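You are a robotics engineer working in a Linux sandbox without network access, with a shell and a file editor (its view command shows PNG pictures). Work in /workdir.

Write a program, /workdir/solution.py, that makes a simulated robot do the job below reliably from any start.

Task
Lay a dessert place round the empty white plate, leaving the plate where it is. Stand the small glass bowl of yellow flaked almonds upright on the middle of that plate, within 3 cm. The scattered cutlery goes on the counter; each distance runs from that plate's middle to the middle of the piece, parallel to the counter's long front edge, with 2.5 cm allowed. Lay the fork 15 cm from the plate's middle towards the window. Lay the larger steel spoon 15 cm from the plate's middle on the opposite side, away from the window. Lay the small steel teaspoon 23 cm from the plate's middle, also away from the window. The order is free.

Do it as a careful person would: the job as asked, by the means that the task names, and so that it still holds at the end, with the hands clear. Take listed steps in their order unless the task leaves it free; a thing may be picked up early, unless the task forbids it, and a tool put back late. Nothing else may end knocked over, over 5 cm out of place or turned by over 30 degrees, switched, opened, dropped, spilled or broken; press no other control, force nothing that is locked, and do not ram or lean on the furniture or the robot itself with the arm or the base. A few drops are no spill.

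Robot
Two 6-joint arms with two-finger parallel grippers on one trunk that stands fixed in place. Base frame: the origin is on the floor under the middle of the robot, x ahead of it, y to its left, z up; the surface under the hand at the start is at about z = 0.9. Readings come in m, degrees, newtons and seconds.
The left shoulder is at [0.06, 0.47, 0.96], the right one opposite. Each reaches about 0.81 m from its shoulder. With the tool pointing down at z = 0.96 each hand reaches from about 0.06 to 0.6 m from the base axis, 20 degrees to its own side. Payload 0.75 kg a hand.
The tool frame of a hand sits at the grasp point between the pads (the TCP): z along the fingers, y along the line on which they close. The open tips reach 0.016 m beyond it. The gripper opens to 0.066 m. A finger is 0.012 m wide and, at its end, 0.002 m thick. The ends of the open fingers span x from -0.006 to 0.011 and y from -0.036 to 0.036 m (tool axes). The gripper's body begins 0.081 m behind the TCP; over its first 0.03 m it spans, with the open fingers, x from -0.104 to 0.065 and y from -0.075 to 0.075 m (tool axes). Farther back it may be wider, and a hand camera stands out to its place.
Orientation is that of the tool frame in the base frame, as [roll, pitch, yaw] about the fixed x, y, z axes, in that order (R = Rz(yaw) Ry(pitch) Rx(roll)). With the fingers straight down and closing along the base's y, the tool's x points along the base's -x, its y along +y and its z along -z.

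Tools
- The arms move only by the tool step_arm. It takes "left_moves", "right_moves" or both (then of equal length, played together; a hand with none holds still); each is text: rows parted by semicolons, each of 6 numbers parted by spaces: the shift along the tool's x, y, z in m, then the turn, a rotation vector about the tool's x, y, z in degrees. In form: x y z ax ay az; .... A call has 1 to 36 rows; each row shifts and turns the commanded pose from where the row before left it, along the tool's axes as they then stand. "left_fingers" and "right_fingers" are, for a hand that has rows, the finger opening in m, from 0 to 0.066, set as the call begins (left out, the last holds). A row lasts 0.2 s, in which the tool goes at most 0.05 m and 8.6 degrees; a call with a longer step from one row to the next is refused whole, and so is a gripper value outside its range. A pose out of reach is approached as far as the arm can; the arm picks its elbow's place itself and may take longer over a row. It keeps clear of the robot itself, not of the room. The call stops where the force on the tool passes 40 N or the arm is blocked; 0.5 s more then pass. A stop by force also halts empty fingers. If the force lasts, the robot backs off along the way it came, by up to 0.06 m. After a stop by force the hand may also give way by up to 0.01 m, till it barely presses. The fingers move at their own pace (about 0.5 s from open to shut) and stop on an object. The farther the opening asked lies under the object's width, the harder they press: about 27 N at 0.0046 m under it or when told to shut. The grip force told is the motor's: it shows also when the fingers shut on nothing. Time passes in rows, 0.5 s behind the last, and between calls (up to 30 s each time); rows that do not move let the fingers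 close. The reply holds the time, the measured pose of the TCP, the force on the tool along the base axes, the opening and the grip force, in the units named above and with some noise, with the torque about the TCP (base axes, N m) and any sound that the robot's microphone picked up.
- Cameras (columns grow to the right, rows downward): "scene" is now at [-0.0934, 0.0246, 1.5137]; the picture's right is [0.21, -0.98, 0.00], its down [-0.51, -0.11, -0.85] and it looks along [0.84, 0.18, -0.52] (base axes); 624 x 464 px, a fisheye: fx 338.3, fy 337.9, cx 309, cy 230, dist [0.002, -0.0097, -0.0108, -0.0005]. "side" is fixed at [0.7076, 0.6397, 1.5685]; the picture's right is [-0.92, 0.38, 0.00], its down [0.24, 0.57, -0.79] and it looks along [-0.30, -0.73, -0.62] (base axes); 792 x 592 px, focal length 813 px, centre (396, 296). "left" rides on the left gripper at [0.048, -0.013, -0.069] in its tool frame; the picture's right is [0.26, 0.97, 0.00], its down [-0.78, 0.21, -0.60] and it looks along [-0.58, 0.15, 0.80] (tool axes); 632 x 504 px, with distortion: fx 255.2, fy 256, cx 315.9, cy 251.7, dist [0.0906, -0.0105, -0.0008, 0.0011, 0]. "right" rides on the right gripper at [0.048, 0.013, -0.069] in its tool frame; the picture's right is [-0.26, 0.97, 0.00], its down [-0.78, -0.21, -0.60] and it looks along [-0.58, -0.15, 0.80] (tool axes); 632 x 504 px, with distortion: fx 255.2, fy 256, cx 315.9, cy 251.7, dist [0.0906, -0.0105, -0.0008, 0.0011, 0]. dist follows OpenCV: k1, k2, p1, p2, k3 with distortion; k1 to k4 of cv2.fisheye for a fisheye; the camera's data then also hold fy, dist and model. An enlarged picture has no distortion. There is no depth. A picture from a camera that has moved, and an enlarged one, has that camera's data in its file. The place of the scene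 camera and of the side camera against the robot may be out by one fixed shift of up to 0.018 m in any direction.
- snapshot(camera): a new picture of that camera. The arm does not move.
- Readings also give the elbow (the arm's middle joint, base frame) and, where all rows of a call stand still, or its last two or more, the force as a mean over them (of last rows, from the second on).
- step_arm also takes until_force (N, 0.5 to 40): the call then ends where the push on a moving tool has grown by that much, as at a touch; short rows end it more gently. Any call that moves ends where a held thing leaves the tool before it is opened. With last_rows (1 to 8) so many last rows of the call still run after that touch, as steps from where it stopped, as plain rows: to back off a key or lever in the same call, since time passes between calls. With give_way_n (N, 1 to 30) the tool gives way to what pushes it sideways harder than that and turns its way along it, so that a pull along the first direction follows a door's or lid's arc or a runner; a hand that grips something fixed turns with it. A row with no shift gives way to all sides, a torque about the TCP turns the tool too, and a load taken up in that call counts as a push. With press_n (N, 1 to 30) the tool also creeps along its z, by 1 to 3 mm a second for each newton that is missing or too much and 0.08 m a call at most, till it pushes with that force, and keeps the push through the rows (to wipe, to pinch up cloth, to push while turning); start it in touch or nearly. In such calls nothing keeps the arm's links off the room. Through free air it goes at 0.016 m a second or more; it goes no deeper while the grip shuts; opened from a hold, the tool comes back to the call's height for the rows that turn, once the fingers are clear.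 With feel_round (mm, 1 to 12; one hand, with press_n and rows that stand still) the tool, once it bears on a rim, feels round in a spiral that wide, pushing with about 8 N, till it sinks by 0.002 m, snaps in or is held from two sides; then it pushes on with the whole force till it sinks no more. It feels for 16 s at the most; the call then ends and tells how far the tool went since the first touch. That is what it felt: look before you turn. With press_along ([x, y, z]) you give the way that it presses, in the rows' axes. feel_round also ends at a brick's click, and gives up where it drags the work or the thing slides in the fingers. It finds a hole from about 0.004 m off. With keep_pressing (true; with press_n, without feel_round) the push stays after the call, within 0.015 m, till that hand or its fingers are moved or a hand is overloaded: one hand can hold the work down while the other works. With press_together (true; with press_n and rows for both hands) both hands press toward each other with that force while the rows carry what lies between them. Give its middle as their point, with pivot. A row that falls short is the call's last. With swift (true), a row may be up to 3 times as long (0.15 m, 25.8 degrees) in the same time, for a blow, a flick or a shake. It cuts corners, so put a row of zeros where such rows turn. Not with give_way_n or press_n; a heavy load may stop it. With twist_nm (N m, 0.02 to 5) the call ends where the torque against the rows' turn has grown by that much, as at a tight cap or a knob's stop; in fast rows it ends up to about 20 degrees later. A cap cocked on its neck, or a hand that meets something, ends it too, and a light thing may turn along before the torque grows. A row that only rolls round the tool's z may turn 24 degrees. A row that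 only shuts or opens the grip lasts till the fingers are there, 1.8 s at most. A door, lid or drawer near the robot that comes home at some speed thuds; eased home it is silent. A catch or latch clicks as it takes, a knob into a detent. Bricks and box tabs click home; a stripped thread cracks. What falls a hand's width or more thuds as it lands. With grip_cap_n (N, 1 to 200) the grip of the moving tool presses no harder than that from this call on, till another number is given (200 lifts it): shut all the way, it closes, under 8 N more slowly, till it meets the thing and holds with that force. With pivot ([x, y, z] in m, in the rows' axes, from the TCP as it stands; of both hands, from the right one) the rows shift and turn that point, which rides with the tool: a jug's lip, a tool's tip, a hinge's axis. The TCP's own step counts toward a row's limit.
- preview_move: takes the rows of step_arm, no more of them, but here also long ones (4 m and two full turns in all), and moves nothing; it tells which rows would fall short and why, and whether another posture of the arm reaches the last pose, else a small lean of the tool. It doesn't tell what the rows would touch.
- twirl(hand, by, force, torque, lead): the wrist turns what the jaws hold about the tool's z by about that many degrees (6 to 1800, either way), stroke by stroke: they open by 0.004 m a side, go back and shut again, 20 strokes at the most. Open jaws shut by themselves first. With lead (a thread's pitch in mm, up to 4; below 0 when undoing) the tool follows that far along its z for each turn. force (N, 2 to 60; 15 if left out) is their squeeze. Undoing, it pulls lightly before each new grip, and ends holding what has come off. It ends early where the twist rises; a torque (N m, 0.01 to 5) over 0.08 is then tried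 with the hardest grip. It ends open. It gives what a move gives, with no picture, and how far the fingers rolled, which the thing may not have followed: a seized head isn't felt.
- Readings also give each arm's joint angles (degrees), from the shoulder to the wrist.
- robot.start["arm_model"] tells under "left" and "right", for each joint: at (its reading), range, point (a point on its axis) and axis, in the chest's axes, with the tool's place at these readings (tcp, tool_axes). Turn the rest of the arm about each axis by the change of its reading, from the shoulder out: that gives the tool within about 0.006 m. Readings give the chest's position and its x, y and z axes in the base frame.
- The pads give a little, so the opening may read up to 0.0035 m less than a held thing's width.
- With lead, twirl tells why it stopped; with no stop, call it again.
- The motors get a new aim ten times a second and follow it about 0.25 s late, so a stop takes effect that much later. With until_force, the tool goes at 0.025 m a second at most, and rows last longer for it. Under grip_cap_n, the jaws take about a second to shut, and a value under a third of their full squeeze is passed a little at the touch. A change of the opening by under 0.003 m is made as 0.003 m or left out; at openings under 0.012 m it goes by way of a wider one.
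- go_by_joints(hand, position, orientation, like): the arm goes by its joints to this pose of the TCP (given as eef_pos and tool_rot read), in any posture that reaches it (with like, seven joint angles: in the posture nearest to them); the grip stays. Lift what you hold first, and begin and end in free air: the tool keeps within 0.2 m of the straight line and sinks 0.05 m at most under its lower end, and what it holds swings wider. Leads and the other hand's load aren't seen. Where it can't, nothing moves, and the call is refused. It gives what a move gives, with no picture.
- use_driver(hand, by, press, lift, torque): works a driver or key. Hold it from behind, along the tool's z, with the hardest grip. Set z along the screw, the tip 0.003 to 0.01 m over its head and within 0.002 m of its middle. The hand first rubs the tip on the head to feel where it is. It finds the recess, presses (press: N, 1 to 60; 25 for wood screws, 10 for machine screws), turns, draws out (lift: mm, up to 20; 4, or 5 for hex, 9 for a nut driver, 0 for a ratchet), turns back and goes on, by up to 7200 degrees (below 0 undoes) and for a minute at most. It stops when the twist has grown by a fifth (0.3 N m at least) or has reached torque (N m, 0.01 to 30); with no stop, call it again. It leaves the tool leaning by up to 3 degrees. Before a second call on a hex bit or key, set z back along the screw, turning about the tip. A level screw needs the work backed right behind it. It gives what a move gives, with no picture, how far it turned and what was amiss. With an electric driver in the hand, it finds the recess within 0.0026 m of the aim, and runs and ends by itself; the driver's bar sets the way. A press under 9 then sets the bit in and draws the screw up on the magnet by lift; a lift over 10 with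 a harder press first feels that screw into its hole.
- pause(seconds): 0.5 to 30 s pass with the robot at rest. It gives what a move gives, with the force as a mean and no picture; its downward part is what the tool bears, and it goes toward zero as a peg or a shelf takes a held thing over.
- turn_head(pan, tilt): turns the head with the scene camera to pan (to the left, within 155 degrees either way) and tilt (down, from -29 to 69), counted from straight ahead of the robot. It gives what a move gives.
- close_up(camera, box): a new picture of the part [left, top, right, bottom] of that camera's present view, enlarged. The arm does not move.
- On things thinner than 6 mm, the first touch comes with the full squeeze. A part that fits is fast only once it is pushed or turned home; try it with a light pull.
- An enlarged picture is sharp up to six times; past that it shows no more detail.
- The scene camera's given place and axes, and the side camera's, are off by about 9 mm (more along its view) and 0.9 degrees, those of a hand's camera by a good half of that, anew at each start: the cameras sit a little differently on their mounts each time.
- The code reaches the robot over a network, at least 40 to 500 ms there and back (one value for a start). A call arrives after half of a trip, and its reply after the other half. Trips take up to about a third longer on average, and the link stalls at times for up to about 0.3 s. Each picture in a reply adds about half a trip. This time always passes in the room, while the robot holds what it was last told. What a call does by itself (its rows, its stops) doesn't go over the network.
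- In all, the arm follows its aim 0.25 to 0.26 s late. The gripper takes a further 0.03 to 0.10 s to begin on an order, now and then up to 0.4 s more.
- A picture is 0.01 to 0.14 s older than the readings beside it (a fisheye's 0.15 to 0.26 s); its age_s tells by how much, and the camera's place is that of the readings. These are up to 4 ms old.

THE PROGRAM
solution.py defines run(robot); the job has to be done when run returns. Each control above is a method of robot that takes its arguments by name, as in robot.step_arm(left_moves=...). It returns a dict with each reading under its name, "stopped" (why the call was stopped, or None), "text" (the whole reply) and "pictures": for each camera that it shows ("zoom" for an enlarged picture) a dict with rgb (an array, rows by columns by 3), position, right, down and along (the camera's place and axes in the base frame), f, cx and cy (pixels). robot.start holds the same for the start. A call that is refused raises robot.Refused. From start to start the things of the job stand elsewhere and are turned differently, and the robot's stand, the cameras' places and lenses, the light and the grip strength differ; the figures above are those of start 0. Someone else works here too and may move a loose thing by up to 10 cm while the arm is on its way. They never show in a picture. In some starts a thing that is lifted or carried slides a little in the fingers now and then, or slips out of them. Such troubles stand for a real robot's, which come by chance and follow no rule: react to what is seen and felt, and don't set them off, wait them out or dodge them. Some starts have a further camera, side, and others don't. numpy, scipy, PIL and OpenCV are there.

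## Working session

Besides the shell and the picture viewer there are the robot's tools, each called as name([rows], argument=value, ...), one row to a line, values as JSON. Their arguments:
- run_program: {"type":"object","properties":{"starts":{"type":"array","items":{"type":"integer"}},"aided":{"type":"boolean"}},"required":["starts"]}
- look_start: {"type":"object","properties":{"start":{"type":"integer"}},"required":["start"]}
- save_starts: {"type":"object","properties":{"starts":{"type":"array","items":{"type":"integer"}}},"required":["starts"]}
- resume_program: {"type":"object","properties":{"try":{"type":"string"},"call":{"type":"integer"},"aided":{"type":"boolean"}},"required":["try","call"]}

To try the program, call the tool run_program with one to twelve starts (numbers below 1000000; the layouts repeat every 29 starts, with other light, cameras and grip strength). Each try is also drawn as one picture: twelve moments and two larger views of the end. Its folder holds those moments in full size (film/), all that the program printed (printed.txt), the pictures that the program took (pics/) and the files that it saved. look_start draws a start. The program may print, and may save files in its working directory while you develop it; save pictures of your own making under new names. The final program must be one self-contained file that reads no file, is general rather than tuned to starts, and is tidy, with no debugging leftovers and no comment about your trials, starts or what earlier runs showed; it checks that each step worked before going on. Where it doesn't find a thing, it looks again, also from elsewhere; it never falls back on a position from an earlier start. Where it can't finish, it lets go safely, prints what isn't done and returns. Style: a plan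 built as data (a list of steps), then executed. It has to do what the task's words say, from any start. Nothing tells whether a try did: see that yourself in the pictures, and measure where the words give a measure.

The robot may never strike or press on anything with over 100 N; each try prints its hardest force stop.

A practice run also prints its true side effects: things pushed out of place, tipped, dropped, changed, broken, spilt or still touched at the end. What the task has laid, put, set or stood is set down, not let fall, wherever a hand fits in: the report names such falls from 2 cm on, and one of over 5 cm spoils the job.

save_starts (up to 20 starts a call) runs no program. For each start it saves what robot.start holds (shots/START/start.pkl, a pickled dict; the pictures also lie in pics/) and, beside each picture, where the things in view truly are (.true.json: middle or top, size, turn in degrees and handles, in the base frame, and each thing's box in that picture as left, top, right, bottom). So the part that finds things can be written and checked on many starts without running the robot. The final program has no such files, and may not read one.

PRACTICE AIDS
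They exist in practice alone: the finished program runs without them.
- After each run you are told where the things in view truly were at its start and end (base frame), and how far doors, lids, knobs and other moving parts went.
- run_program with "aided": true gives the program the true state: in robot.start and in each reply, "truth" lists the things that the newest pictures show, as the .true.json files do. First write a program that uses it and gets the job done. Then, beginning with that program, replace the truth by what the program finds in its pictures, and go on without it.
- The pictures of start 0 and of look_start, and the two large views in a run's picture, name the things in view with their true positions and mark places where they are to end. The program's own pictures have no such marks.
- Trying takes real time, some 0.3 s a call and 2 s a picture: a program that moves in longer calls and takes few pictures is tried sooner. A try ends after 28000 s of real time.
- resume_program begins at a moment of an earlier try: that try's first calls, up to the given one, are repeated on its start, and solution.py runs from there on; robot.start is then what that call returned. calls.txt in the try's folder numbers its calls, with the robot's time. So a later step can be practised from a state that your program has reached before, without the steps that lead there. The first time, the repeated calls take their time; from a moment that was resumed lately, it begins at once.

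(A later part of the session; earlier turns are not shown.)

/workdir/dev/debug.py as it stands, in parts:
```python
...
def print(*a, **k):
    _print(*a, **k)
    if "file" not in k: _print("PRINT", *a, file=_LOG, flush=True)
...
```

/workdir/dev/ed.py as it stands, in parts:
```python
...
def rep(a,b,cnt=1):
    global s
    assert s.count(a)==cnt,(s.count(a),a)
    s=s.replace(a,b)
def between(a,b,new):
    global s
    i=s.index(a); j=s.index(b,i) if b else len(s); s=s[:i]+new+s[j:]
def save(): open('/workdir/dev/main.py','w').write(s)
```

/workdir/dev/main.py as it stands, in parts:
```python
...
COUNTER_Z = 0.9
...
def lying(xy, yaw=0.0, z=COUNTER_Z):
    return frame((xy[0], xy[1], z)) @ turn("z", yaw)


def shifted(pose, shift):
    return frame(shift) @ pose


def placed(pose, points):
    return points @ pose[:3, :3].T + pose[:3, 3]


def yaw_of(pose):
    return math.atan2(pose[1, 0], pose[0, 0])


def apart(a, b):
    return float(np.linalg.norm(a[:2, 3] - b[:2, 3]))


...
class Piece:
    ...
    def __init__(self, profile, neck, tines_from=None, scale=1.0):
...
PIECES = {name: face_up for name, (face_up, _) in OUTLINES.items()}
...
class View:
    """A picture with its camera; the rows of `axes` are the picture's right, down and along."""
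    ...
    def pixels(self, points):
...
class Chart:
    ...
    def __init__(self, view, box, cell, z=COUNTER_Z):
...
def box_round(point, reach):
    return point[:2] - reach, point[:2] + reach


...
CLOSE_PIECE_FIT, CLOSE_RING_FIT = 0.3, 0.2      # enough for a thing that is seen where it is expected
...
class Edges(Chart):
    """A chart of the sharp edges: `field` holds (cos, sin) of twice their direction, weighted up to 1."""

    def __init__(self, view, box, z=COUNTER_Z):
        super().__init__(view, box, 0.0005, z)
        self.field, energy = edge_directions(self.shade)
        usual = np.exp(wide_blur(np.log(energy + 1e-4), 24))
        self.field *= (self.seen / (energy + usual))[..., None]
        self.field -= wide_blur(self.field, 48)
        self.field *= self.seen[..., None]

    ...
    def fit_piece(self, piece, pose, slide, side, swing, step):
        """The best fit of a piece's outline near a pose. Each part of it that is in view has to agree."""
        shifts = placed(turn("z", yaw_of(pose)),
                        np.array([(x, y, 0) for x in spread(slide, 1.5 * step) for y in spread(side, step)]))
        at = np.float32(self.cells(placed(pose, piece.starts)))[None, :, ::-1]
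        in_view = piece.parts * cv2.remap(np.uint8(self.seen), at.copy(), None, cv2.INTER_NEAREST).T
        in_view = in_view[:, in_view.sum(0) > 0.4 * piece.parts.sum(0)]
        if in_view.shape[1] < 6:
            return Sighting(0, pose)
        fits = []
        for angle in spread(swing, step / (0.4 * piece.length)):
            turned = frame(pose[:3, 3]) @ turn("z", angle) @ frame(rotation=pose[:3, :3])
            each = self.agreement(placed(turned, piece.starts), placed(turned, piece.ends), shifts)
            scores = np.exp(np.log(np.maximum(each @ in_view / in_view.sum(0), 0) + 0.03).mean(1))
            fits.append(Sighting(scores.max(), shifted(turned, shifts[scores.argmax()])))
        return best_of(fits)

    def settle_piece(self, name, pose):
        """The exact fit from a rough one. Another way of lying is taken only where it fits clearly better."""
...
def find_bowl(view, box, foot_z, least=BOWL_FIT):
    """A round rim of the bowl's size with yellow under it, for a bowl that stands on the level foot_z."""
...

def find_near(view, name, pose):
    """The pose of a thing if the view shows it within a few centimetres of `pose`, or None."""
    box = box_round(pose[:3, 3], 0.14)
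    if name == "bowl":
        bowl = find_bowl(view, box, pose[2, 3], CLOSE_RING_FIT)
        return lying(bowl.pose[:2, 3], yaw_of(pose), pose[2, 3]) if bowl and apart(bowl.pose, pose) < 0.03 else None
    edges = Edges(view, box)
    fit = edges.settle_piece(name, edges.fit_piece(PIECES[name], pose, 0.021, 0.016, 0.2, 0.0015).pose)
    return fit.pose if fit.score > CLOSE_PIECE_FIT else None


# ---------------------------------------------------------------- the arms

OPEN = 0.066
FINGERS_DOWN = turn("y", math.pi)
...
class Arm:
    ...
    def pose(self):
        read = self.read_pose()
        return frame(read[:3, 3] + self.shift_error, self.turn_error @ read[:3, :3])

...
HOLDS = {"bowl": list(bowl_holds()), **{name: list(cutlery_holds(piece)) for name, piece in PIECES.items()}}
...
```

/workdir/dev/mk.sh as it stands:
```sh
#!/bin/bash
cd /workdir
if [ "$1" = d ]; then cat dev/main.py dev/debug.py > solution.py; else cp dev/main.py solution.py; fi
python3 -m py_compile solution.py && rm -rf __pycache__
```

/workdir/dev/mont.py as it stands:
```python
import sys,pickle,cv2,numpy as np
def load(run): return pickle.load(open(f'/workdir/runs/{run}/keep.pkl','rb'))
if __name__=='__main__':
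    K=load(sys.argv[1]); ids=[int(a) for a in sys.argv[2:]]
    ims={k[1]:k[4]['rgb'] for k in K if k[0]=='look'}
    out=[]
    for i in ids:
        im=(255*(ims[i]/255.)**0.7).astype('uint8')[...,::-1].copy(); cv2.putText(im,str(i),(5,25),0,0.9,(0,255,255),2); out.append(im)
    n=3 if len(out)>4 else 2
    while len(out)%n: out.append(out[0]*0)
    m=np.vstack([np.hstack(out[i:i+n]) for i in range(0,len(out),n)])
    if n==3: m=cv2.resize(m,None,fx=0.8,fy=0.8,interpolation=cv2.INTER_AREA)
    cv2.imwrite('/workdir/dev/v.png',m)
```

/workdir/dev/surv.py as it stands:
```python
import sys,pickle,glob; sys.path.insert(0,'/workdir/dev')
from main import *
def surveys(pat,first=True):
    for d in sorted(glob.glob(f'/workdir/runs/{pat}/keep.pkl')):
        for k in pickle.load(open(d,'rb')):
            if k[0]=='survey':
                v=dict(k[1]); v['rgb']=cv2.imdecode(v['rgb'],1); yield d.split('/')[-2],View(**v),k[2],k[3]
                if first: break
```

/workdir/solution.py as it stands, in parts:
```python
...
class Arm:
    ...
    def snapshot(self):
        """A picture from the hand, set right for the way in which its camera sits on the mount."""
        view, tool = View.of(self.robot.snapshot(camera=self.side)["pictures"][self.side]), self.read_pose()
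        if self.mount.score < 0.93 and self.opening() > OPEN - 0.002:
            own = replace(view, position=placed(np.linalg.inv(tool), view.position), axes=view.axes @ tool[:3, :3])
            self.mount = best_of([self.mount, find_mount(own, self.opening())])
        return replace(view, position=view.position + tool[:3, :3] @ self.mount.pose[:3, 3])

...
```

```bash
cd /workdir; echo == 85; grep -n -E "PRINT|SURVEY|NEAR|LOOK" runs/022_start85/log.txt | sed -n '/PRINT spoon/,$p' | cut -c1-230; echo == 82;  grep -n -E "PRINT|SURVEY" runs/022_start82/log.txt | cut -c1-230
```

```text
== 85
163:PRINT spoon: right hand, to x 0.538, y -0.093
165:   LOOK #18 close_in<take<transfer<execute n150 shift [1.3 1.9 9.8] turn [ 4.2  1.6 -2.9] true [ 300.6 -344.7 1067.7]  0.6s
167:   LOOK #19 close_in<take<transfer<execute n101 shift [1.6 1.  7.5] turn [ 4.   2.3 -3.9] true [ 312.5 -316.3 1002.6]  0.5s
168:   NEAR spoon None
172:PRINT setback: the spoon is not where it was
174:SURVEY {'plate': [538.0, 57.0, 900.0, 0], 'bowl': [546.0, 72.0, 907.0, 0], 'fork': [546.0, 208.0, 900.0, -1], 'spoon': [343.0, -232.0, 900.0, 70], 'teaspoon': [538.0, -171.0, 900.0, 0]}
175:PRINT spoon: right hand, to x 0.537, y -0.093
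177:   LOOK #20 close_in<take<transfer<execute n118 shift [2.7 0.6 9.8] turn [ 4.8  2.3 -2.3] true [ 305.1 -350.2 1058.2]  0.4s
179:   LOOK #21 close_in<take<transfer<execute n105 shift [ 2.9 -0.6  8. ] turn [ 4.5  3.1 -3.1] true [ 313.  -317.9 1002.9]  0.4s
180:   NEAR spoon (array([-0.6, -3.1,  0. ]), -0.3, 'rock', 0)
182:   LOOK #22 close_in<take<transfer<execute n102 shift [ 4.3 -1.2  7.2] turn [ 4.4  3.3 -3.6] true [ 318.7 -302.1  970.8]  0.3s
183:   NEAR spoon None
187:PRINT setback: the spoon is not where it was
190:SURVEY {'plate': [538.0, 57.0, 900.0, 0], 'bowl': [546.0, 72.0, 907.0, 0], 'fork': [546.0, 208.0, 900.0, -1], 'spoon': [300.0, -268.0, 900.0, 69], 'teaspoon': [538.0, -171.0, 900.0, 0]}
191:PRINT spoon: right hand, to x 0.537, y -0.093
193:   LOOK #23 close_in<take<transfer<execute n96 shift [-1.8  2.9  7.2] turn [ 3.8  2.1 -2.8] true [ 271.6 -345.2 1075.2]  0.7s
195:   LOOK #24 close_in<take<transfer<execute n74 shift [-1.7  2.2  5.1] turn [ 3.6  2.5 -3.8] true [ 274.7 -331.7 1013.8]  0.6s
196:   NEAR spoon None
200:PRINT setback: the spoon is not where it was
202:SURVEY {'plate': [538.0, 57.0, 900.0, 0], 'bowl': [546.0, 72.0, 907.0, 0], 'fork': [546.0, 208.0, 900.0, -1], 'spoon': [300.0, -268.0, 900.0, 69], 'teaspoon': [538.0, -171.0, 900.0, 0]}
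203:PRINT spoon: right hand, to x 0.537, y -0.093
205:   LOOK #25 close_in<take<transfer<execute n152 shift [-2.   1.4  5.6] turn [ 4.2  3.4 -2.5] true [ 273.6 -340.  1076.8]  0.5s
207:   LOOK #26 close_in<take<transfer<execute n131 shift [-1.9  0.3  4.4] turn [ 3.8  3.7 -3.4] true [ 278.2 -324.4 1017.2]  0.5s
208:   NEAR spoon (array([ 1.9, -2.3,  0.6]), -0.2, 'rock', -17)
210:   LOOK #27 close_in<take<transfer<execute n131 shift [-2.4 -5.1 -0.7] turn [ 3.2  4.2 -4.6] true [ 279.5 -319.7  969. ]  0.4s
211:   NEAR spoon (array([-0.4, -2.4,  0. ]), 0.3, 'rock', -17)
213:   LOOK #28 close_in<take<transfer<execute n83 shift [-1.1 -6.6 -0.6] turn [ 3.   4.3 -4.8] true [ 288.2 -299.1  958.8]  0.3s
214:   NEAR spoon (array([-0.2,  0.9,  0. ]), 0.0, 'rock', -17)
238:   LOOK #29 put<transfer<execute<lay_place n25 shift [ 2.2 -9.5 -0.3] turn [ 3.7  3.3 -3.6] true [512.4 -96.8 949.7]  0.3s
259:SURVEY {'plate': [538.0, 57.0, 900.0, 0], 'bowl': [546.0, 72.0, 907.0, 0], 'fork': [545.0, 208.0, 900.0, -1], 'spoon': [542.0, -88.0, 900.0, 1], 'teaspoon': [538.0, -171.0, 900.0, 0]}
260:PRINT done: the place is laid
== 82
5:SURVEY {'plate': [570.0, -61.0, 900.0, 0], 'bowl': [688.0, -313.0, 900.0, 0], 'fork': [335.0, 97.0, 900.0, -76], 'spoon': [284.0, -170.0, 900.0, 70], 'teaspoon': [351.0, -455.0, 900.0, -30]}
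6:PRINT bowl: right hand, to x 0.570, y -0.061
56:SURVEY {'plate': [570.0, -60.0, 900.0, 0], 'bowl': [578.0, -57.0, 907.0, 0], 'fork': [335.0, 97.0, 900.0, -76], 'spoon': [285.0, -170.0, 900.0, 70], 'teaspoon': [351.0, -455.0, 900.0, -30]}
57:PRINT fork: left hand, to x 0.571, y 0.089
118:SURVEY {'plate': [570.0, -60.0, 900.0, 0], 'bowl': [578.0, -57.0, 907.0, 0], 'fork': [627.0, 88.0, 900.0, 0], 'spoon': [284.0, -170.0, 900.0, 69], 'teaspoon': [351.0, -455.0, 900.0, -30]}
119:PRINT spoon: right hand, to x 0.569, y -0.210
173:SURVEY {'plate': [570.0, -60.0, 900.0, 0], 'bowl': [578.0, -57.0, 907.0, 0], 'fork': [627.0, 88.0, 900.0, 0], 'spoon': [567.0, -205.0, 901.0, 4, -17], 'teaspoon': [351.0, -455.0, 900.0, -30]}
174:PRINT teaspoon: right hand, to x 0.568, y -0.290
229:SURVEY {'plate': [570.0, -60.0, 900.0, 0], 'bowl': [578.0, -57.0, 907.0, 0], 'fork': [627.0, 88.0, 900.0, 0], 'spoon': [567.0, -205.0, 901.0, 4, -17], 'teaspoon': [568.0, -290.0, 900.0, 1]}
230:PRINT fork: left hand, to x 0.571, y 0.090
259:PRINT setback: the left arm stopped: stopped in row 2 (left hand): the held thing left the tool; the commanded pose is now the measured one
263:SURVEY {'plate': [570.0, -60.0, 900.0, 0], 'bowl': [578.0, -57.0, 907.0, 0], 'fork': [616.0, 90.0, 900.0, 0], 'spoon': [567.0, -205.0, 901.0, 4, -17], 'teaspoon': [568.0, -290.0, 900.0, 1]}
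264:PRINT fork: left hand, to x 0.571, y 0.090
322:SURVEY {'plate': [570.0, -60.0, 900.0, 0], 'bowl': [578.0, -57.0, 907.0, 0], 'fork': [573.0, 89.0, 900.0, 1], 'spoon': [567.0, -205.0, 901.0, 4, -17], 'teaspoon': [568.0, -290.0, 900.0, 1]}
323:PRINT done: the place is laid
```

```bash
cd /workdir/dev; python mont.py 022_start85 19 21 22 24 26 27; sed -n 57,118p ../runs/022_start82/log.txt | grep -E "NEAR|TAKEN|LOOK|grip|release" | cut -c1-220
```

```text
   LOOK #8 close_in<take<transfer<execute n150 shift [-3.   4.5  5.4] turn [-1.8  1.8  0.2] true [ 307.2  179.1 1080. ]  0.5s
   LOOK #9 close_in<take<transfer<execute n137 shift [-1.9  4.6  4.5] turn [-1.6  1.9  0.7] true [ 320.2  148.5 1010. ]  0.5s
   NEAR fork (array([0.9, 0.2, 0. ]), 0.3, 'rock', 0)
   LOOK #10 close_in<take<transfer<execute n132 shift [-1.5  4.4  4. ] turn [-1.6  1.9  1. ] true [326.7 135.7 976.9]  0.4s
   NEAR fork (array([ 26.4, -35.3,   0. ]), 1.1, 'rock', 0)
   LOOK #11 close_in<take<transfer<execute n83 shift [-1.2  4.4  4.1] turn [-1.5  1.9  1.1] true [356.8  74.9 946.9]  0.3s
   NEAR fork (array([16.1,  5.8,  0. ]), 1.4, 'rock', 0)
t123 l n6 grip<take<transfer<execute aim [375.5  76.7 906.6] lag [-1.5 -2.9  8.7] rotlag [-1.  -0.2 -0.1] true [372.8  78.2 919.4] rot [-16.3 -22.  -71.2] w9.5 g32 F[-1.8  1.7  6.6] 
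   TAKEN fork error [-1.  -1.8 -0.5] dz 0.9 rot [-0.  -0.6 -0.3] w9.5
   LOOK #12 put<transfer<execute<lay_place n52 shift [ 0.3  2.3 -0. ] turn [-2.6  2.1  0. ] true [561.   88.3 940.1]  0.3s
t158 l n3 release<let_go<transfer<execute aim [560.8  90.4 916. ] lag [-1.  -6.9  5.1] rotlag [-1.3 -0.6 -0.7] true [560.1  85.8 921.1] rot [ -9.5 -25.5  -0.3] w32.8 g0 F[ 19.  -19.4   8.9] 
```

View /workdir/dev/v.png

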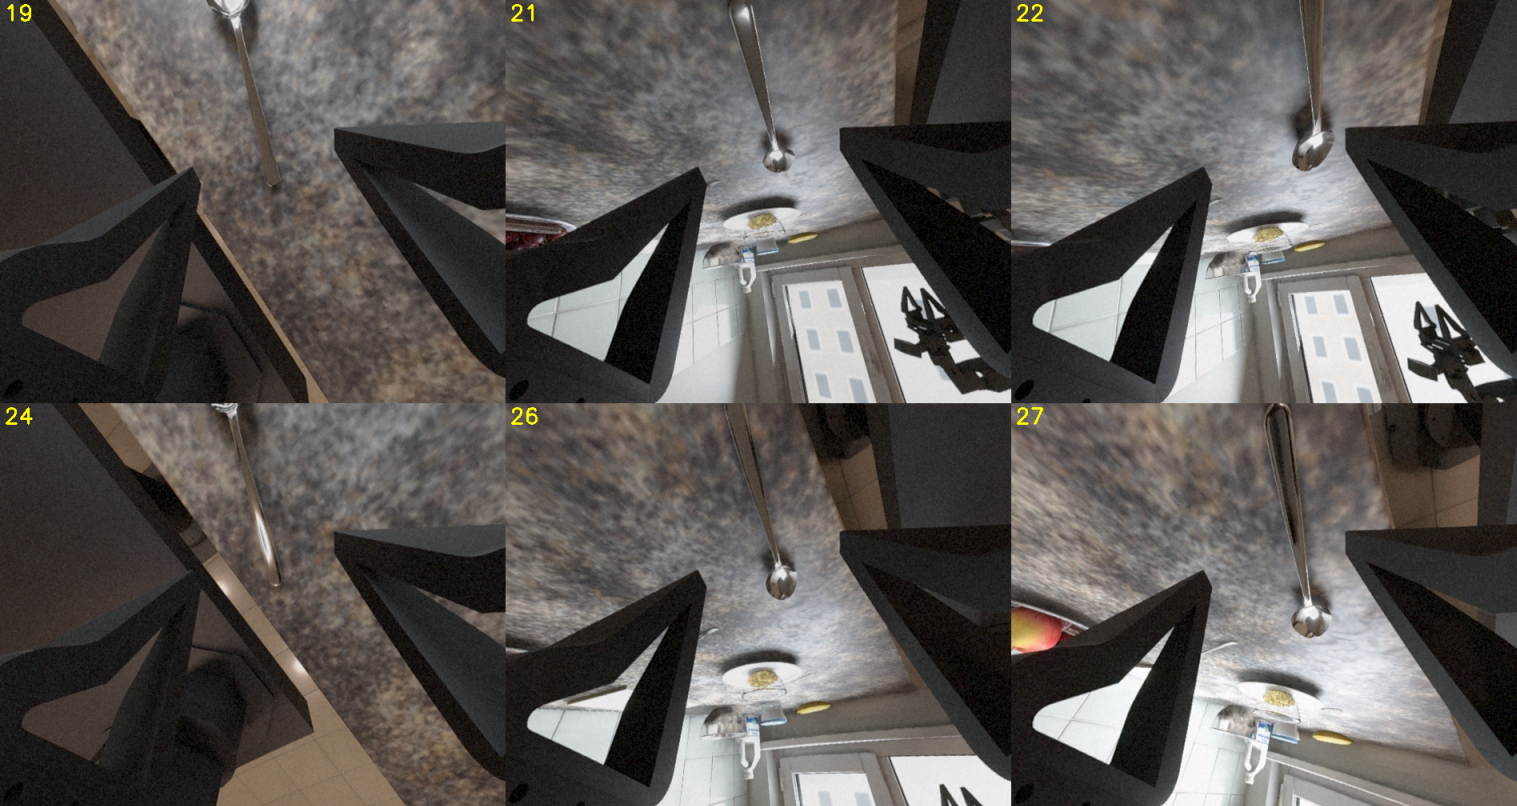

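```bash
cd /workdir/dev; cat > t50.py <<'E'
import glob,re,numpy as np
out=[]
for d in sorted(glob.glob('/workdir/runs/0[12][0-9]_*/log.txt')):
    if int(d.split('/')[-2][:3])<15: continue
    for l in open(d):
        m=re.match(r'\s+NEAR (\w+) \(array\(\[(.*?)\]\), ([-\d.]+)',l)
        if m:
            v=np.array(m[2].replace(',',' ').split(),float); out.append((np.hypot(*v[:2]),d.split('/')[-2],m[1],v,m[3]))
out.sort(key=lambda o:-o[0]); print(len(out))
for o in out[:16]: print(o)
E
python t50.py
cat > t51.py <<'E'
import numpy as np, main as M, math, itertools, pickle
from mont import load
K=load('022_start85')
L=[k for k in K if k[0]=='look' and k[2]=='right'][0]
v=M.View(**L[4]); tool=L[6]
own_pos=M.placed(np.linalg.inv(tool),v.position); own_axes=v.axes@tool[:3,:3]
print(own_pos,own_axes.round(2))
for name in ('spoon','fork','teaspoon'):
  piece=M.PIECES[name]
  for (opening,back,pitch,flip),h in zip(itertools.product((0.034,0.021),M.GRIP_SPOTS,[0, 10, 18, 25, 31, 36, -10, -20, -30],(0,1)),M.HOLDS[name]):
    if opening!=0.034: continue
    g=h.poses[0]; b=-g[:3,2]; res=[]
    for off in (0.1*b,0.065*b,0.035*M.UP):
        t=M.shifted(g,off); w=M.replace(v,position=M.placed(t,own_pos),axes=own_axes@t[:3,:3].T)
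        px=w.pixels(piece.starts); ok=(px[:,0]>4)&(px[:,0]<628)&(px[:,1]>4)&(px[:,1]<500)
        res.append((int(((piece.parts*ok[:,None]).sum(0)>0.4*piece.parts.sum(0)).sum()),round(ok.mean(),2)))
    if min(r[0] for r in res)<8: print(name,back,pitch,flip,res)
E
python t51.py; cat t11.py
```

```text
961
(np.float64(54.035913983201944), '019_start66', 'fork', array([-25.2,  47.8,   0. ]), '-0.5')
(np.float64(49.98599803945101), '018_start56', 'fork', array([  6.2, -49.6,   0. ]), '0.7')
(np.float64(44.08004083482682), '022_start82', 'fork', array([ 26.4, -35.3,   0. ]), '1.1')
(np.float64(39.36495903719449), '019_start66', 'fork', array([-16.8,  35.6,   0. ]), '0.3')
(np.float64(38.589376776517135), '016_start44', 'fork', array([-19.5,  33.3,   0. ]), '1.5')
(np.float64(21.7168137626126), '018_start56', 'fork', array([  5.9, -20.9,   0. ]), '0.0')
(np.float64(17.94017837146554), '016_start44', 'fork', array([-5.1, 17.2,  0. ]), '-0.3')
(np.float64(17.11286066091815), '022_start82', 'fork', array([16.1,  5.8,  0. ]), '1.4')
(np.float64(13.010764773832474), '019_start58', 'bowl', array([9.2, 9.2, 0. ]), '0.0')
(np.float64(11.449017425089368), '015_start30', 'bowl', array([ 5.2, 10.2,  0. ]), '0.0')
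(np.float64(11.449017425089368), '019_start66', 'bowl', array([ 5.2, 10.2,  0. ]), '0.0')
(np.float64(11.09414259868693), '015_start41', 'bowl', array([9.2, 6.2, 0. ]), '0.0')
(np.float64(11.09414259868693), '019_start61', 'bowl', array([9.2, 6.2, 0. ]), '0.0')
(np.float64(11.09414259868693), '020_start73', 'bowl', array([6.2, 9.2, 0. ]), '0.0')
(np.float64(10.720541031123382), '019_start62', 'bowl', array([ 3.3, 10.2,  0. ]), '0.0')
(np.float64(10.456098698845569), '018_start54', 'bowl', array([ 2.3, 10.2,  0. ]), '0.0')
[ 0.04457551  0.00696964 -0.07241185] [[-0.26  0.97  0.  ]
 [-0.78 -0.2  -0.6 ]
 [-0.58 -0.15  0.8 ]]
spoon 0.07 0 1 [(6, np.float64(0.74)), (5, np.float64(0.72)), (5, np.float64(0.7))]
spoon 0.07 10 1 [(6, np.float64(0.74)), (5, np.float64(0.72)), (6, np.float64(0.74))]
spoon 0.07 18 0 [(8, np.float64(0.88)), (8, np.float64(0.86)), (6, np.float64(0.79))]
spoon 0.07 18 1 [(6, np.float64(0.75)), (6, np.float64(0.74)), (6, np.float64(0.78))]
spoon 0.07 25 0 [(8, np.float64(0.88)), (8, np.float64(0.86)), (6, np.float64(0.77))]
spoon 0.07 25 1 [(6, np.float64(0.77)), (6, np.float64(0.75)), (6, np.float64(0.81))]
spoon 0.07 31 0 [(8, np.float64(0.89)), (8, np.float64(0.87)), (6, np.float64(0.76))]
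spoon 0.07 31 1 [(6, np.float64(0.79)), (6, np.float64(0.77)), (6, np.float64(0.86))]
spoon 0.07 36 0 [(8, np.float64(0.9)), (8, np.float64(0.88)), (6, np.float64(0.75))]
spoon 0.07 36 1 [(6, np.float64(0.81)), (6, np.float64(0.79)), (7, np.float64(0.9))]
spoon 0.07 -10 1 [(6, np.float64(0.74)), (5, np.float64(0.72)), (4, np.float64(0.66))]
spoon 0.07 -20 1 [(6, np.float64(0.75)), (6, np.float64(0.73)), (4, np.float64(0.63))]
spoon 0.07 -30 1 [(6, np.float64(0.77)), (6, np.float64(0.75)), (4, np.float64(0.61))]
spoon 0.16 0 1 [(4, np.float64(0.62)), (4, np.float64(0.6)), (4, np.float64(0.59))]
spoon 0.16 10 1 [(4, np.float64(0.62)), (4, np.float64(0.6)), (4, np.float64(0.62))]
spoon 0.16 18 1 [(4, np.float64(0.64)), (4, np.float64(0.61)), (5, np.float64(0.68))]
spoon 0.16 25 1 [(4, np.float64(0.67)), (4, np.float64(0.63)), (5, np.float64(0.73))]
spoon 0.16 31 1 [(5, np.float64(0.7)), (4, np.float64(0.66)), (6, np.float64(0.76))]
spoon 0.16 36 1 [(5, np.float64(0.72)), (5, np.float64(0.7)), (6, np.float64(0.81))]
spoon 0.16 -10 1 [(4, np.float64(0.62)), (4, np.float64(0.61)), (4, np.float64(0.56))]
spoon 0.16 -20 1 [(4, np.float64(0.66)), (4, np.float64(0.62)), (4, np.float64(0.55))]
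spoon 0.16 -30 1 [(5, np.float64(0.7)), (4, np.float64(0.67)), (4, np.float64(0.53))]
fork 0.07 0 1 [(6, np.float64(0.58)), (6, np.float64(0.57)), (6, np.float64(0.56))]
fork 0.07 10 0 [(8, np.float64(0.89)), (8, np.float64(0.88)), (6, np.float64(0.84))]
fork 0.07 10 1 [(6, np.float64(0.6)), (6, np.float64(0.58)), (6, np.float64(0.59))]
fork 0.07 18 0 [(8, np.float64(0.89)), (8, np.float64(0.88)), (6, np.float64(0.83))]
fork 0.07 18 1 [(6, np.float64(0.63)), (6, np.float64(0.6)), (6, np.float64(0.67))]
fork 0.07 25 0 [(8, np.float64(0.9)), (8, np.float64(0.89)), (6, np.float64(0.81))]
fork 0.07 25 1 [(6, np.float64(0.68)), (6, np.float64(0.64)), (6, np.float64(0.74))]
fork 0.07 31 0 [(8, np.float64(0.91)), (8, np.float64(0.89)), (6, np.float64(0.8))]
fork 0.07 31 1 [(6, np.float64(0.71)), (6, np.float64(0.68)), (8, np.float64(0.8))]
fork 0.07 36 0 [(8, np.float64(0.91)), (8, np.float64(0.9)), (6, np.float64(0.8))]
fork 0.07 36 1 [(6, np.float64(0.76)), (6, np.float64(0.73)), (8, np.float64(0.87))]
fork 0.07 -10 1 [(6, np.float64(0.58)), (6, np.float64(0.57)), (5, np.float64(0.53))]
fork 0.07 -20 1 [(6, np.float64(0.58)), (6, np.float64(0.57)), (4, np.float64(0.51))]
fork 0.07 -30 1 [(6, np.float64(0.59)), (6, np.float64(0.58)), (4, np.float64(0.49))]
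fork 0.16 0 1 [(4, np.float64(0.51)), (4, np.float64(0.49)), (4, np.float64(0.48))]
fork 0.16 10 1 [(5, np.float64(0.52)), (4, np.float64(0.5)), (5, np.float64(0.52))]
fork 0.16 18 1 [(5, np.float64(0.53)), (5, np.float64(0.52)), (6, np.float64(0.55))]
fork 0.16 25 1 [(6, np.float64(0.55)), (5, np.float64(0.53)), (6, np.float64(0.6))]
fork 0.16 31 1 [(6, np.float64(0.58)), (6, np.float64(0.56)), (6, np.float64(0.68))]
fork 0.16 36 0 [(8, np.float64(0.99)), (8, np.float64(0.97)), (7, np.float64(0.87))]
fork 0.16 36 1 [(6, np.float64(0.62)), (6, np.float64(0.59)), (6, np.float64(0.76))]
fork 0.16 -10 1 [(4, np.float64(0.51)), (4, np.float64(0.5)), (4, np.float64(0.46))]
fork 0.16 -20 1 [(5, np.float64(0.52)), (4, np.float64(0.5)), (4, np.float64(0.44))]
fork 0.16 -30 1 [(5, np.float64(0.54)), (5, np.float64(0.52)), (4, np.float64(0.43))]
teaspoon 0.07 0 1 [(6, np.float64(0.84)), (6, np.float64(0.82)), (6, np.float64(0.8))]
teaspoon 0.07 10 1 [(6, np.float64(0.85)), (6, np.float64(0.83)), (6, np.float64(0.85))]
teaspoon 0.07 18 1 [(7, np.float64(0.87)), (6, np.float64(0.84)), (7, np.float64(0.9))]
teaspoon 0.07 25 1 [(7, np.float64(0.89)), (7, np.float64(0.87)), (8, np.float64(0.97))]
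teaspoon 0.07 31 1 [(8, np.float64(0.93)), (7, np.float64(0.89)), (8, np.float64(1.0))]
teaspoon 0.07 36 0 [(8, np.float64(1.0)), (8, np.float64(1.0)), (7, np.float64(0.81))]
teaspoon 0.07 -10 1 [(6, np.float64(0.84)), (6, np.float64(0.82)), (6, np.float64(0.76))]
teaspoon 0.07 -20 1 [(6, np.float64(0.86)), (6, np.float64(0.83)), (6, np.float64(0.73))]
teaspoon 0.07 -30 1 [(7, np.float64(0.89)), (6, np.float64(0.86)), (5, np.float64(0.71))]
teaspoon 0.16 0 1 [(6, np.float64(0.76)), (6, np.float64(0.73)), (5, np.float64(0.71))]
teaspoon 0.16 10 1 [(6, np.float64(0.76)), (6, np.float64(0.74)), (6, np.float64(0.76))]
teaspoon 0.16 18 1 [(6, np.float64(0.78)), (6, np.float64(0.76)), (6, np.float64(0.82))]
teaspoon 0.16 25 1 [(6, np.float64(0.8)), (6, np.float64(0.78)), (7, np.float64(0.87))]
teaspoon 0.16 31 1 [(6, np.float64(0.83)), (6, np.float64(0.8)), (8, np.float64(0.93))]
teaspoon 0.16 36 1 [(7, np.float64(0.86)), (6, np.float64(0.84)), (8, np.float64(1.0))]
teaspoon 0.16 -10 1 [(6, np.float64(0.76)), (6, np.float64(0.74)), (4, np.float64(0.66))]
teaspoon 0.16 -20 1 [(6, np.float64(0.78)), (6, np.float64(0.76)), (4, np.float64(0.62))]
teaspoon 0.16 -30 1 [(6, np.float64(0.82)), (6, np.float64(0.79)), (4, np.float64(0.61))]
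import sys,pickle,time,glob,json,copy
from surv import *
np.set_printoptions(precision=3,suppress=True,linewidth=200)
class R: pass
NAMES={'plate':'side plate','bowl':'smoked glass bowl','fork':'fork','spoon':'spoon','teaspoon':'teaspoon'}
def desc(t):
    z=(t.source@t.grasp)[:3,2]; z2=(t.goal@t.release)[:3,2]; e=''
    if t.thing=='bowl':
        p=(t.source@t.grasp)[:3,3]-t.source[:3,3]; e=' az%.0f cam%.0f'%(np.degrees(np.arctan2(p[1],p[0])),np.degrees(np.arccos(-((t.source@t.grasp)[:3,:3]@[-.6,0,.8])[2])))
        if t.goal[2,3]==COUNTER_Z: e+=' ->%.2f,%.2f'%tuple(t.goal[:2,3])
    return '%s/%s c%.1f t%.0f sl%.0f/%.0f'%(t.thing[:4],t.arm.side[0],t.cost,np.degrees(np.arccos(-z[2])),*[1000*(t.arm.upper+t.arm.fore-np.linalg.norm(t.arm.wrist(p))) for p in (t.source@t.grasp,t.goal@t.release)])+e+('' if t.opening>0.03 else ' NARROW')
def layout(s):
    T={}
    for f in glob.glob(f'../shots/{s}/pics/*.true.json'):
        for t in json.load(open(f))['things']: T[t['name']]=t
    return {n:lying(T[m]['centre'],np.radians(T[m]['yaw']) if n in PIECES else 0) for n,m in NAMES.items()}
n,v,pl,fr=next(surveys('011_start0')); C0=Clutter(v,fr,pl)
def clutter_for(L):
    C=copy.copy(C0); C.low=C0.low+(L['bowl'][:2,3]-[0.689,-0.208]); return C
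if __name__=='__main__':
  for s in range(29):
    r=R(); r.start=pickle.load(open(f'../shots/{s}/start.pkl','rb')); L=layout(s)
    t0=time.time(); plan=Planner([Arm(r,h) for h in PARKED],lying((0.24,0)),L,clutter_for(L),[]).plan()
    print(s,' | '.join(desc(t) for t in plan),'%.1fs'%(time.time()-t0))
```

```bash
cd /workdir/dev; cp main.py main_022.py; cat ed.py; cat > t52.py <<'E'
# which holds were used at cutlery picks
import glob,numpy as np,main as M,collections
from mont import load
C=collections.Counter()
for d in sorted(glob.glob('/workdir/runs/0[12][0-9]_*/keep.pkl')):
    run=d.split('/')[-2]
    if int(run[:3])<15: continue
    K=load(run); last=None; prev=None
    for k in K:
        if k[0]=='look': last=k
        if k[0]=='near' and k[2]!='bowl' and k[1]-1!=prev:
            g=np.linalg.inv(k[3])@last[6]
            flip=g[0,0]>0; pitch=round(np.degrees(np.arcsin(g[0,2]))/10)*10
            C[(k[2],bool(flip),pitch)]+=1
            if flip: print(run,k[1],k[2],pitch,k[4] is not None)
        if k[0]=='near': prev=k[1]
print(sorted(C.items()))
E
python t52.py
```

```text
s=open('/workdir/dev/main.py').read()
def rep(a,b,cnt=1):
    global s
    assert s.count(a)==cnt,(s.count(a),a)
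    s=s.replace(a,b)
def between(a,b,new):
    global s
    i=s.index(a); j=s.index(b,i) if b else len(s); s=s[:i]+new+s[j:]
def save(): open('/workdir/dev/main.py','w').write(s)
016_start34 19 spoon 30 True
022_start85 19 spoon 30 False
022_start85 24 spoon 20 False
[(('fork', False, -10), 2), (('fork', False, 0), 29), (('fork', False, 10), 25), (('fork', False, 20), 10), (('fork', False, 30), 5), (('fork', False, 40), 2), (('spoon', False, 0), 3), (('spoon', False, 10), 16), (('spoon', False, 20), 15), (('spoon', False, 30), 23), (('spoon', False, 40), 13), (('spoon', True, 20), 1), (('spoon', True, 30), 2), (('teaspoon', False, 0), 15), (('teaspoon', False, 10), 25), (('teaspoon', False, 20), 20), (('teaspoon', False, 30), 8), (('teaspoon', False, 40), 7)]
```

```bash
cd /workdir/dev; cat > e2.py <<'E'
from ed import *
rep('''    def __init__(self, view, box, z=COUNTER_Z):
        super().__init__(view, box, 0.0005, z)
''','''    def __init__(self, view, box, z=COUNTER_Z, fewest_parts=6):
        super().__init__(view, box, 0.0005, z)
        self.fewest_parts = fewest_parts
''')
rep("if in_view.shape[1] < 6:","if in_view.shape[1] < self.fewest_parts:")
between('def find_near(','# ---------------------------------------------------------------- the arms','''def find_near(view, name, pose):
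    """The pose of a thing if the view shows it close to `pose`, or None. Of cutlery, the handle is enough."""
    box = box_round(pose[:3, 3], 0.14)
    if name == "bowl":
        bowl = find_bowl(view, box, pose[2, 3], CLOSE_RING_FIT)
        found = lying(bowl.pose[:2, 3], yaw_of(pose), pose[2, 3]) if bowl else None
    else:
        edges = Edges(view, box, fewest_parts=4)
        fit = edges.settle_piece(name, edges.fit_piece(PIECES[name], pose, 0.021, 0.016, 0.2, 0.0015).pose)
        found = fit.pose if fit.score > CLOSE_PIECE_FIT else None
    return found if found is not None and apart(found, pose) < 0.025 else None


''')
save()
E
python e2.py; cat > t53.py <<'E'
import glob,sys,numpy as np,main as M
from mont import load
np.set_printoptions(precision=1,suppress=True)
n=0
for d in sorted(glob.glob('/workdir/runs/0[12][0-9]_*/keep.pkl')):
    run=d.split('/')[-2]
    if int(run[:3])<16: continue
    K=load(run); last=None
    for k in K:
        if k[0]=='look': last=k
        if k[0]=='near' and k[2]!='bowl':
            old=k[4]
            if old is not None and M.apart(old,k[3])<0.012 and n%6: n+=1; continue
            n+=1
            new=M.find_near(M.View(**last[4]),k[2],k[3])
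            f=lambda r: None if r is None else ((np.linalg.inv(k[3])@r)[:2,3]*1000)
            if (old is None)!=(new is None) or old is None or M.apart(old,new)>0.001: print(run,k[1],k[2],f(old),f(new),flush=True)
print(n)
E
time python t53.py
```

```text
016_start34 20 spoon None [ 0. -0.]
016_start35 5 fork None None
016_start42 5 fork None None
016_start44 15 fork [-37.3 -10.1] None
018_start56 15 fork [49.5 -6.9] None
019_start58 20 spoon None None
019_start64 26 teaspoon None None
019_start66 15 fork [-52.7 -11.9] None
019_start66 16 fork [-38.7  -7.3] None
020_start72 15 teaspoon None None
020_start73 15 fork None None
020_start74 15 fork None None
021_start70 26 teaspoon None None
022_start82 10 fork [40.8 16.6] None
022_start84 29 teaspoon None None
022_start85 19 spoon None [-0.7 -1. ]
022_start85 22 spoon None None
022_start85 24 spoon None [-0.9 -3. ]
571
real	0m19.387s
user	0m35.985s
sys	0m0.475s
```

```bash
cd /workdir/dev; cat callno.py; python callno.py 022_start78 grip | head; python callno.py 022_start86 grip | head -3; sed -n 1,40p ../runs/022_start78/calls.txt | cut -c1-150 | tail -12
```

```text
# callno.py RUN pattern : call number (of calls.txt) of the call BEFORE each log line matching pattern
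import sys,re,pickle
run,pat=sys.argv[1:3]
calls=[(int(l.split()[0]),float(l.split()[1])) for l in open(f'/workdir/runs/{run}/calls.txt') if l[0].isdigit()]
K=pickle.load(open(f'/workdir/runs/{run}/keep.pkl','rb'))
last=None
for k in K:
    if k[0]=='look': last=k[1]
    if k[0]=='cmd' and re.search(pat,k[2]):
        n=min(calls,key=lambda c:abs(c[1]-k[8]))[0]
        print(run,k[1],k[2],'call',n,'(resume from',n-1,') t',k[8],'w',k[7],'last look',last)
022_start78 right grip<take<transfer<execute call 25 (resume from 24 ) t 40.7 w 0.0034 last look 6
022_start78 left grip<take<transfer<execute call 87 (resume from 86 ) t 120.0 w 0.0067 last look 11
022_start78 right grip<take<transfer<execute call 148 (resume from 147 ) t 200.8 w 0.0073 last look 16
022_start78 right grip<take<transfer<execute call 209 (resume from 208 ) t 280.8 w 0.0056 last look 21
022_start86 right grip<take<transfer<execute call 26 (resume from 25 ) t 41.9 w 0.0033 last look 6
022_start86 right grip<take<transfer<execute call 52 (resume from 51 ) t 82.2 w 0.0035 last look 10
022_start86 left grip<take<transfer<execute call 119 (resume from 118 ) t 160.3 w 0.0031 last look 15
29 45.8 s step_arm
30 46.9 s step_arm
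31 48.1 s step_arm
32 49.3 s step_arm
33 50.4 s step_arm
34 51.6 s step_arm
35 52.9 s step_arm
36 54.1 s step_arm
37 55.2 s step_arm
38 56.4 s step_arm
39 56.6 s close_up
40 57.3 s snapshot
```

```bash
cd /workdir; cat > dev/exp4.py <<'E'
import numpy as np
from scipy.spatial.transform import Rotation
def run(robot):
    r = robot.start
    R = Rotation.from_euler("xyz", r["right_tool_rot"], degrees=True).as_matrix()
    def move(d, n, **k):
        v = R.T @ np.array(d) / n
        return robot.step_arm(right_moves="; ".join(["%.5f %.5f %.5f 0 0 0" % tuple(v)] * n), **k)
    def say(t, r):
        print(t, np.round(r["right_eef_pos"], 3), r["right_gripper_width"], r["right_grip_force"], r["stopped"])
    say("grip12", move((0, 0, 0), 6, right_fingers=0.0, grip_cap_n=12))
    for _ in range(2): say("up", move((0, 0, 0.03), 3))
    say("in", move((-0.04, 0.05, 0), 6))
    for cap in (9, 7, 5, 4, 3, 2, 1):
        say("cap%d" % cap, move((0, 0, 0), 6, right_fingers=0.0, grip_cap_n=cap))
        move((-0.02, 0.03, 0), 2)
        r = move((0.02, -0.03, 0), 2); say("shaken", r)
        robot.snapshot(camera="right")
        if r["right_gripper_width"] < 0.001: break
E
cp dev/exp4.py solution.py
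```

```text
(no output)
```

resume_program(try="022_start78", call=24)

```text
start 78: the program ran to its end; ended at 78 s after 32 calls; force stops 0; side effects: almond bowl is still touched; picture: runs/023_start78/film.png
truly, at the start (base frame, m): smoked glass bowl middle [0.689, -0.309, 0.926], turned -90.0 degrees; side plate middle [0.584, -0.058, 0.91], turned -90.0 degrees; fork middle [0.282, 0.157, 0.911], turned -75.0 degrees; kitchen counter top [0.685, -0.5, 0.9], turned -90.0 degrees; spoon middle [0.296, -0.162, 0.909], turned 70.0 degrees; teaspoon middle [0.539, -0.402, 0.907], turned -30.0 degrees; banana middle [0.65, 0.52, 0.919], turned 0.0 degrees; saffron box lid middle [0.697, -0.399, 0.93], turned -92.0 degrees; saffron box middle [0.696, -0.398, 0.925], turned -92.0 degrees; top counter drawer middle [0.482, -0.5, 0.771], slid to 0.0 (shut 0.0, open 0.475); food tub lid middle [0.77, 0.375, 0.97], turned -90.0 degrees; grape middle [0.728, -0.362, 0.927], turned -90.0 degrees; food tub middle [0.77, 0.375, 0.935], turned -90.0 degrees; fluted glass bowl middle [0.658, -0.544, 0.928], turned -90.0 degrees; window handle middle [0.524, 0.678, 1.447], turned to 0.0 degrees (shut 0.0, open 90.0); grape middle [0.735, -0.384, 0.933], turned -90.0 degrees
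truly, at the end (base frame, m): smoked glass bowl middle [0.647, -0.257, 0.955], turned -83.0 degrees; side plate middle [0.584, -0.058, 0.91], turned -90.0 degrees; fork middle [0.282, 0.157, 0.911], turned -75.0 degrees; kitchen counter top [0.685, -0.5, 0.9], turned -90.0 degrees; spoon middle [0.296, -0.162, 0.909], turned 70.0 degrees; teaspoon middle [0.539, -0.402, 0.907], turned -30.0 degrees; grape middle [0.728, -0.362, 0.927], turned -90.0 degrees; grape middle [0.746, -0.351, 0.929], turned -90.0 degrees; saffron box lid middle [0.697, -0.399, 0.93], turned -92.0 degrees; saffron box middle [0.696, -0.398, 0.925], turned -92.0 degrees; grape middle [0.735, -0.384, 0.933], turned -90.0 degrees; grape middle [0.766, -0.361, 0.935], turned -90.0 degrees; grape middle [0.758, -0.384, 0.933], turned -90.0 degrees; grape middle [0.746, -0.393, 0.915], turned -90.0 degrees; grape middle [0.788, -0.356, 0.92], turned -90.0 degrees; grape middle [0.759, -0.402, 0.958], turned -90.0 degrees
truly, parts that move: top counter drawer slides from 0 (shut) to 475 (open) mm: 0 at the start, 0 to 0 on the way, 0 at the end; window handle turns from 0 (shut) to 90 (open) degrees: 0 at the start, 0 to 0 on the way, 0 at the end
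grip12 [ 0.657 -0.268  0.95 ] 0.0034 13.7 None
up [ 0.656 -0.269  0.966] 0.0034 13.9 None
up [ 0.656 -0.269  0.993] 0.0034 13.8 None
in [ 0.618 -0.22   0.984] 0.0034 13.9 None
cap9 [ 0.617 -0.219  0.986] 0.0034 10.4 None
shaken [ 0.614 -0.22   0.986] 0.0034 10.6 None
cap7 [ 0.616 -0.218  0.991] 0.0036 7.6 None
shaken [ 0.614 -0.219  0.988] 0.0036 6.9 None
cap5 [ 0.615 -0.218  0.99 ] 0.0036 7.5 None
shaken [ 0.614 -0.219  0.988] 0.0036 7.4 None
cap4 [ 0.615 -0.219  0.991] 0.0042 5.0 None
shaken [ 0.614 -0.22   0.99 ] 0.0042 5.2 None
cap3 [ 0.614 -0.22   0.991] 0.0042 4.6 None
shaken [ 0.614 -0.22   0.992] 0.0042 4.7 None
cap2 [ 0.616 -0.219  0.993] 0.0045 4.8 None
shaken [ 0.614 -0.22   0.99 ] 0.0045 4.8 None
cap1 [ 0.616 -0.219  0.994] 0.0064 3.3 None
shaken [ 0.614 -0.219  0.992] 0.0067 3.5 None
```

```bash
cd /workdir; dev/mk.sh d; ls runs | tail -3
```

```text
022_start85
022_start86
023_start78
```

```bash
cd /workdir; dev/mk.sh d; grep -c fewest_parts solution.py
```

```text
4
```

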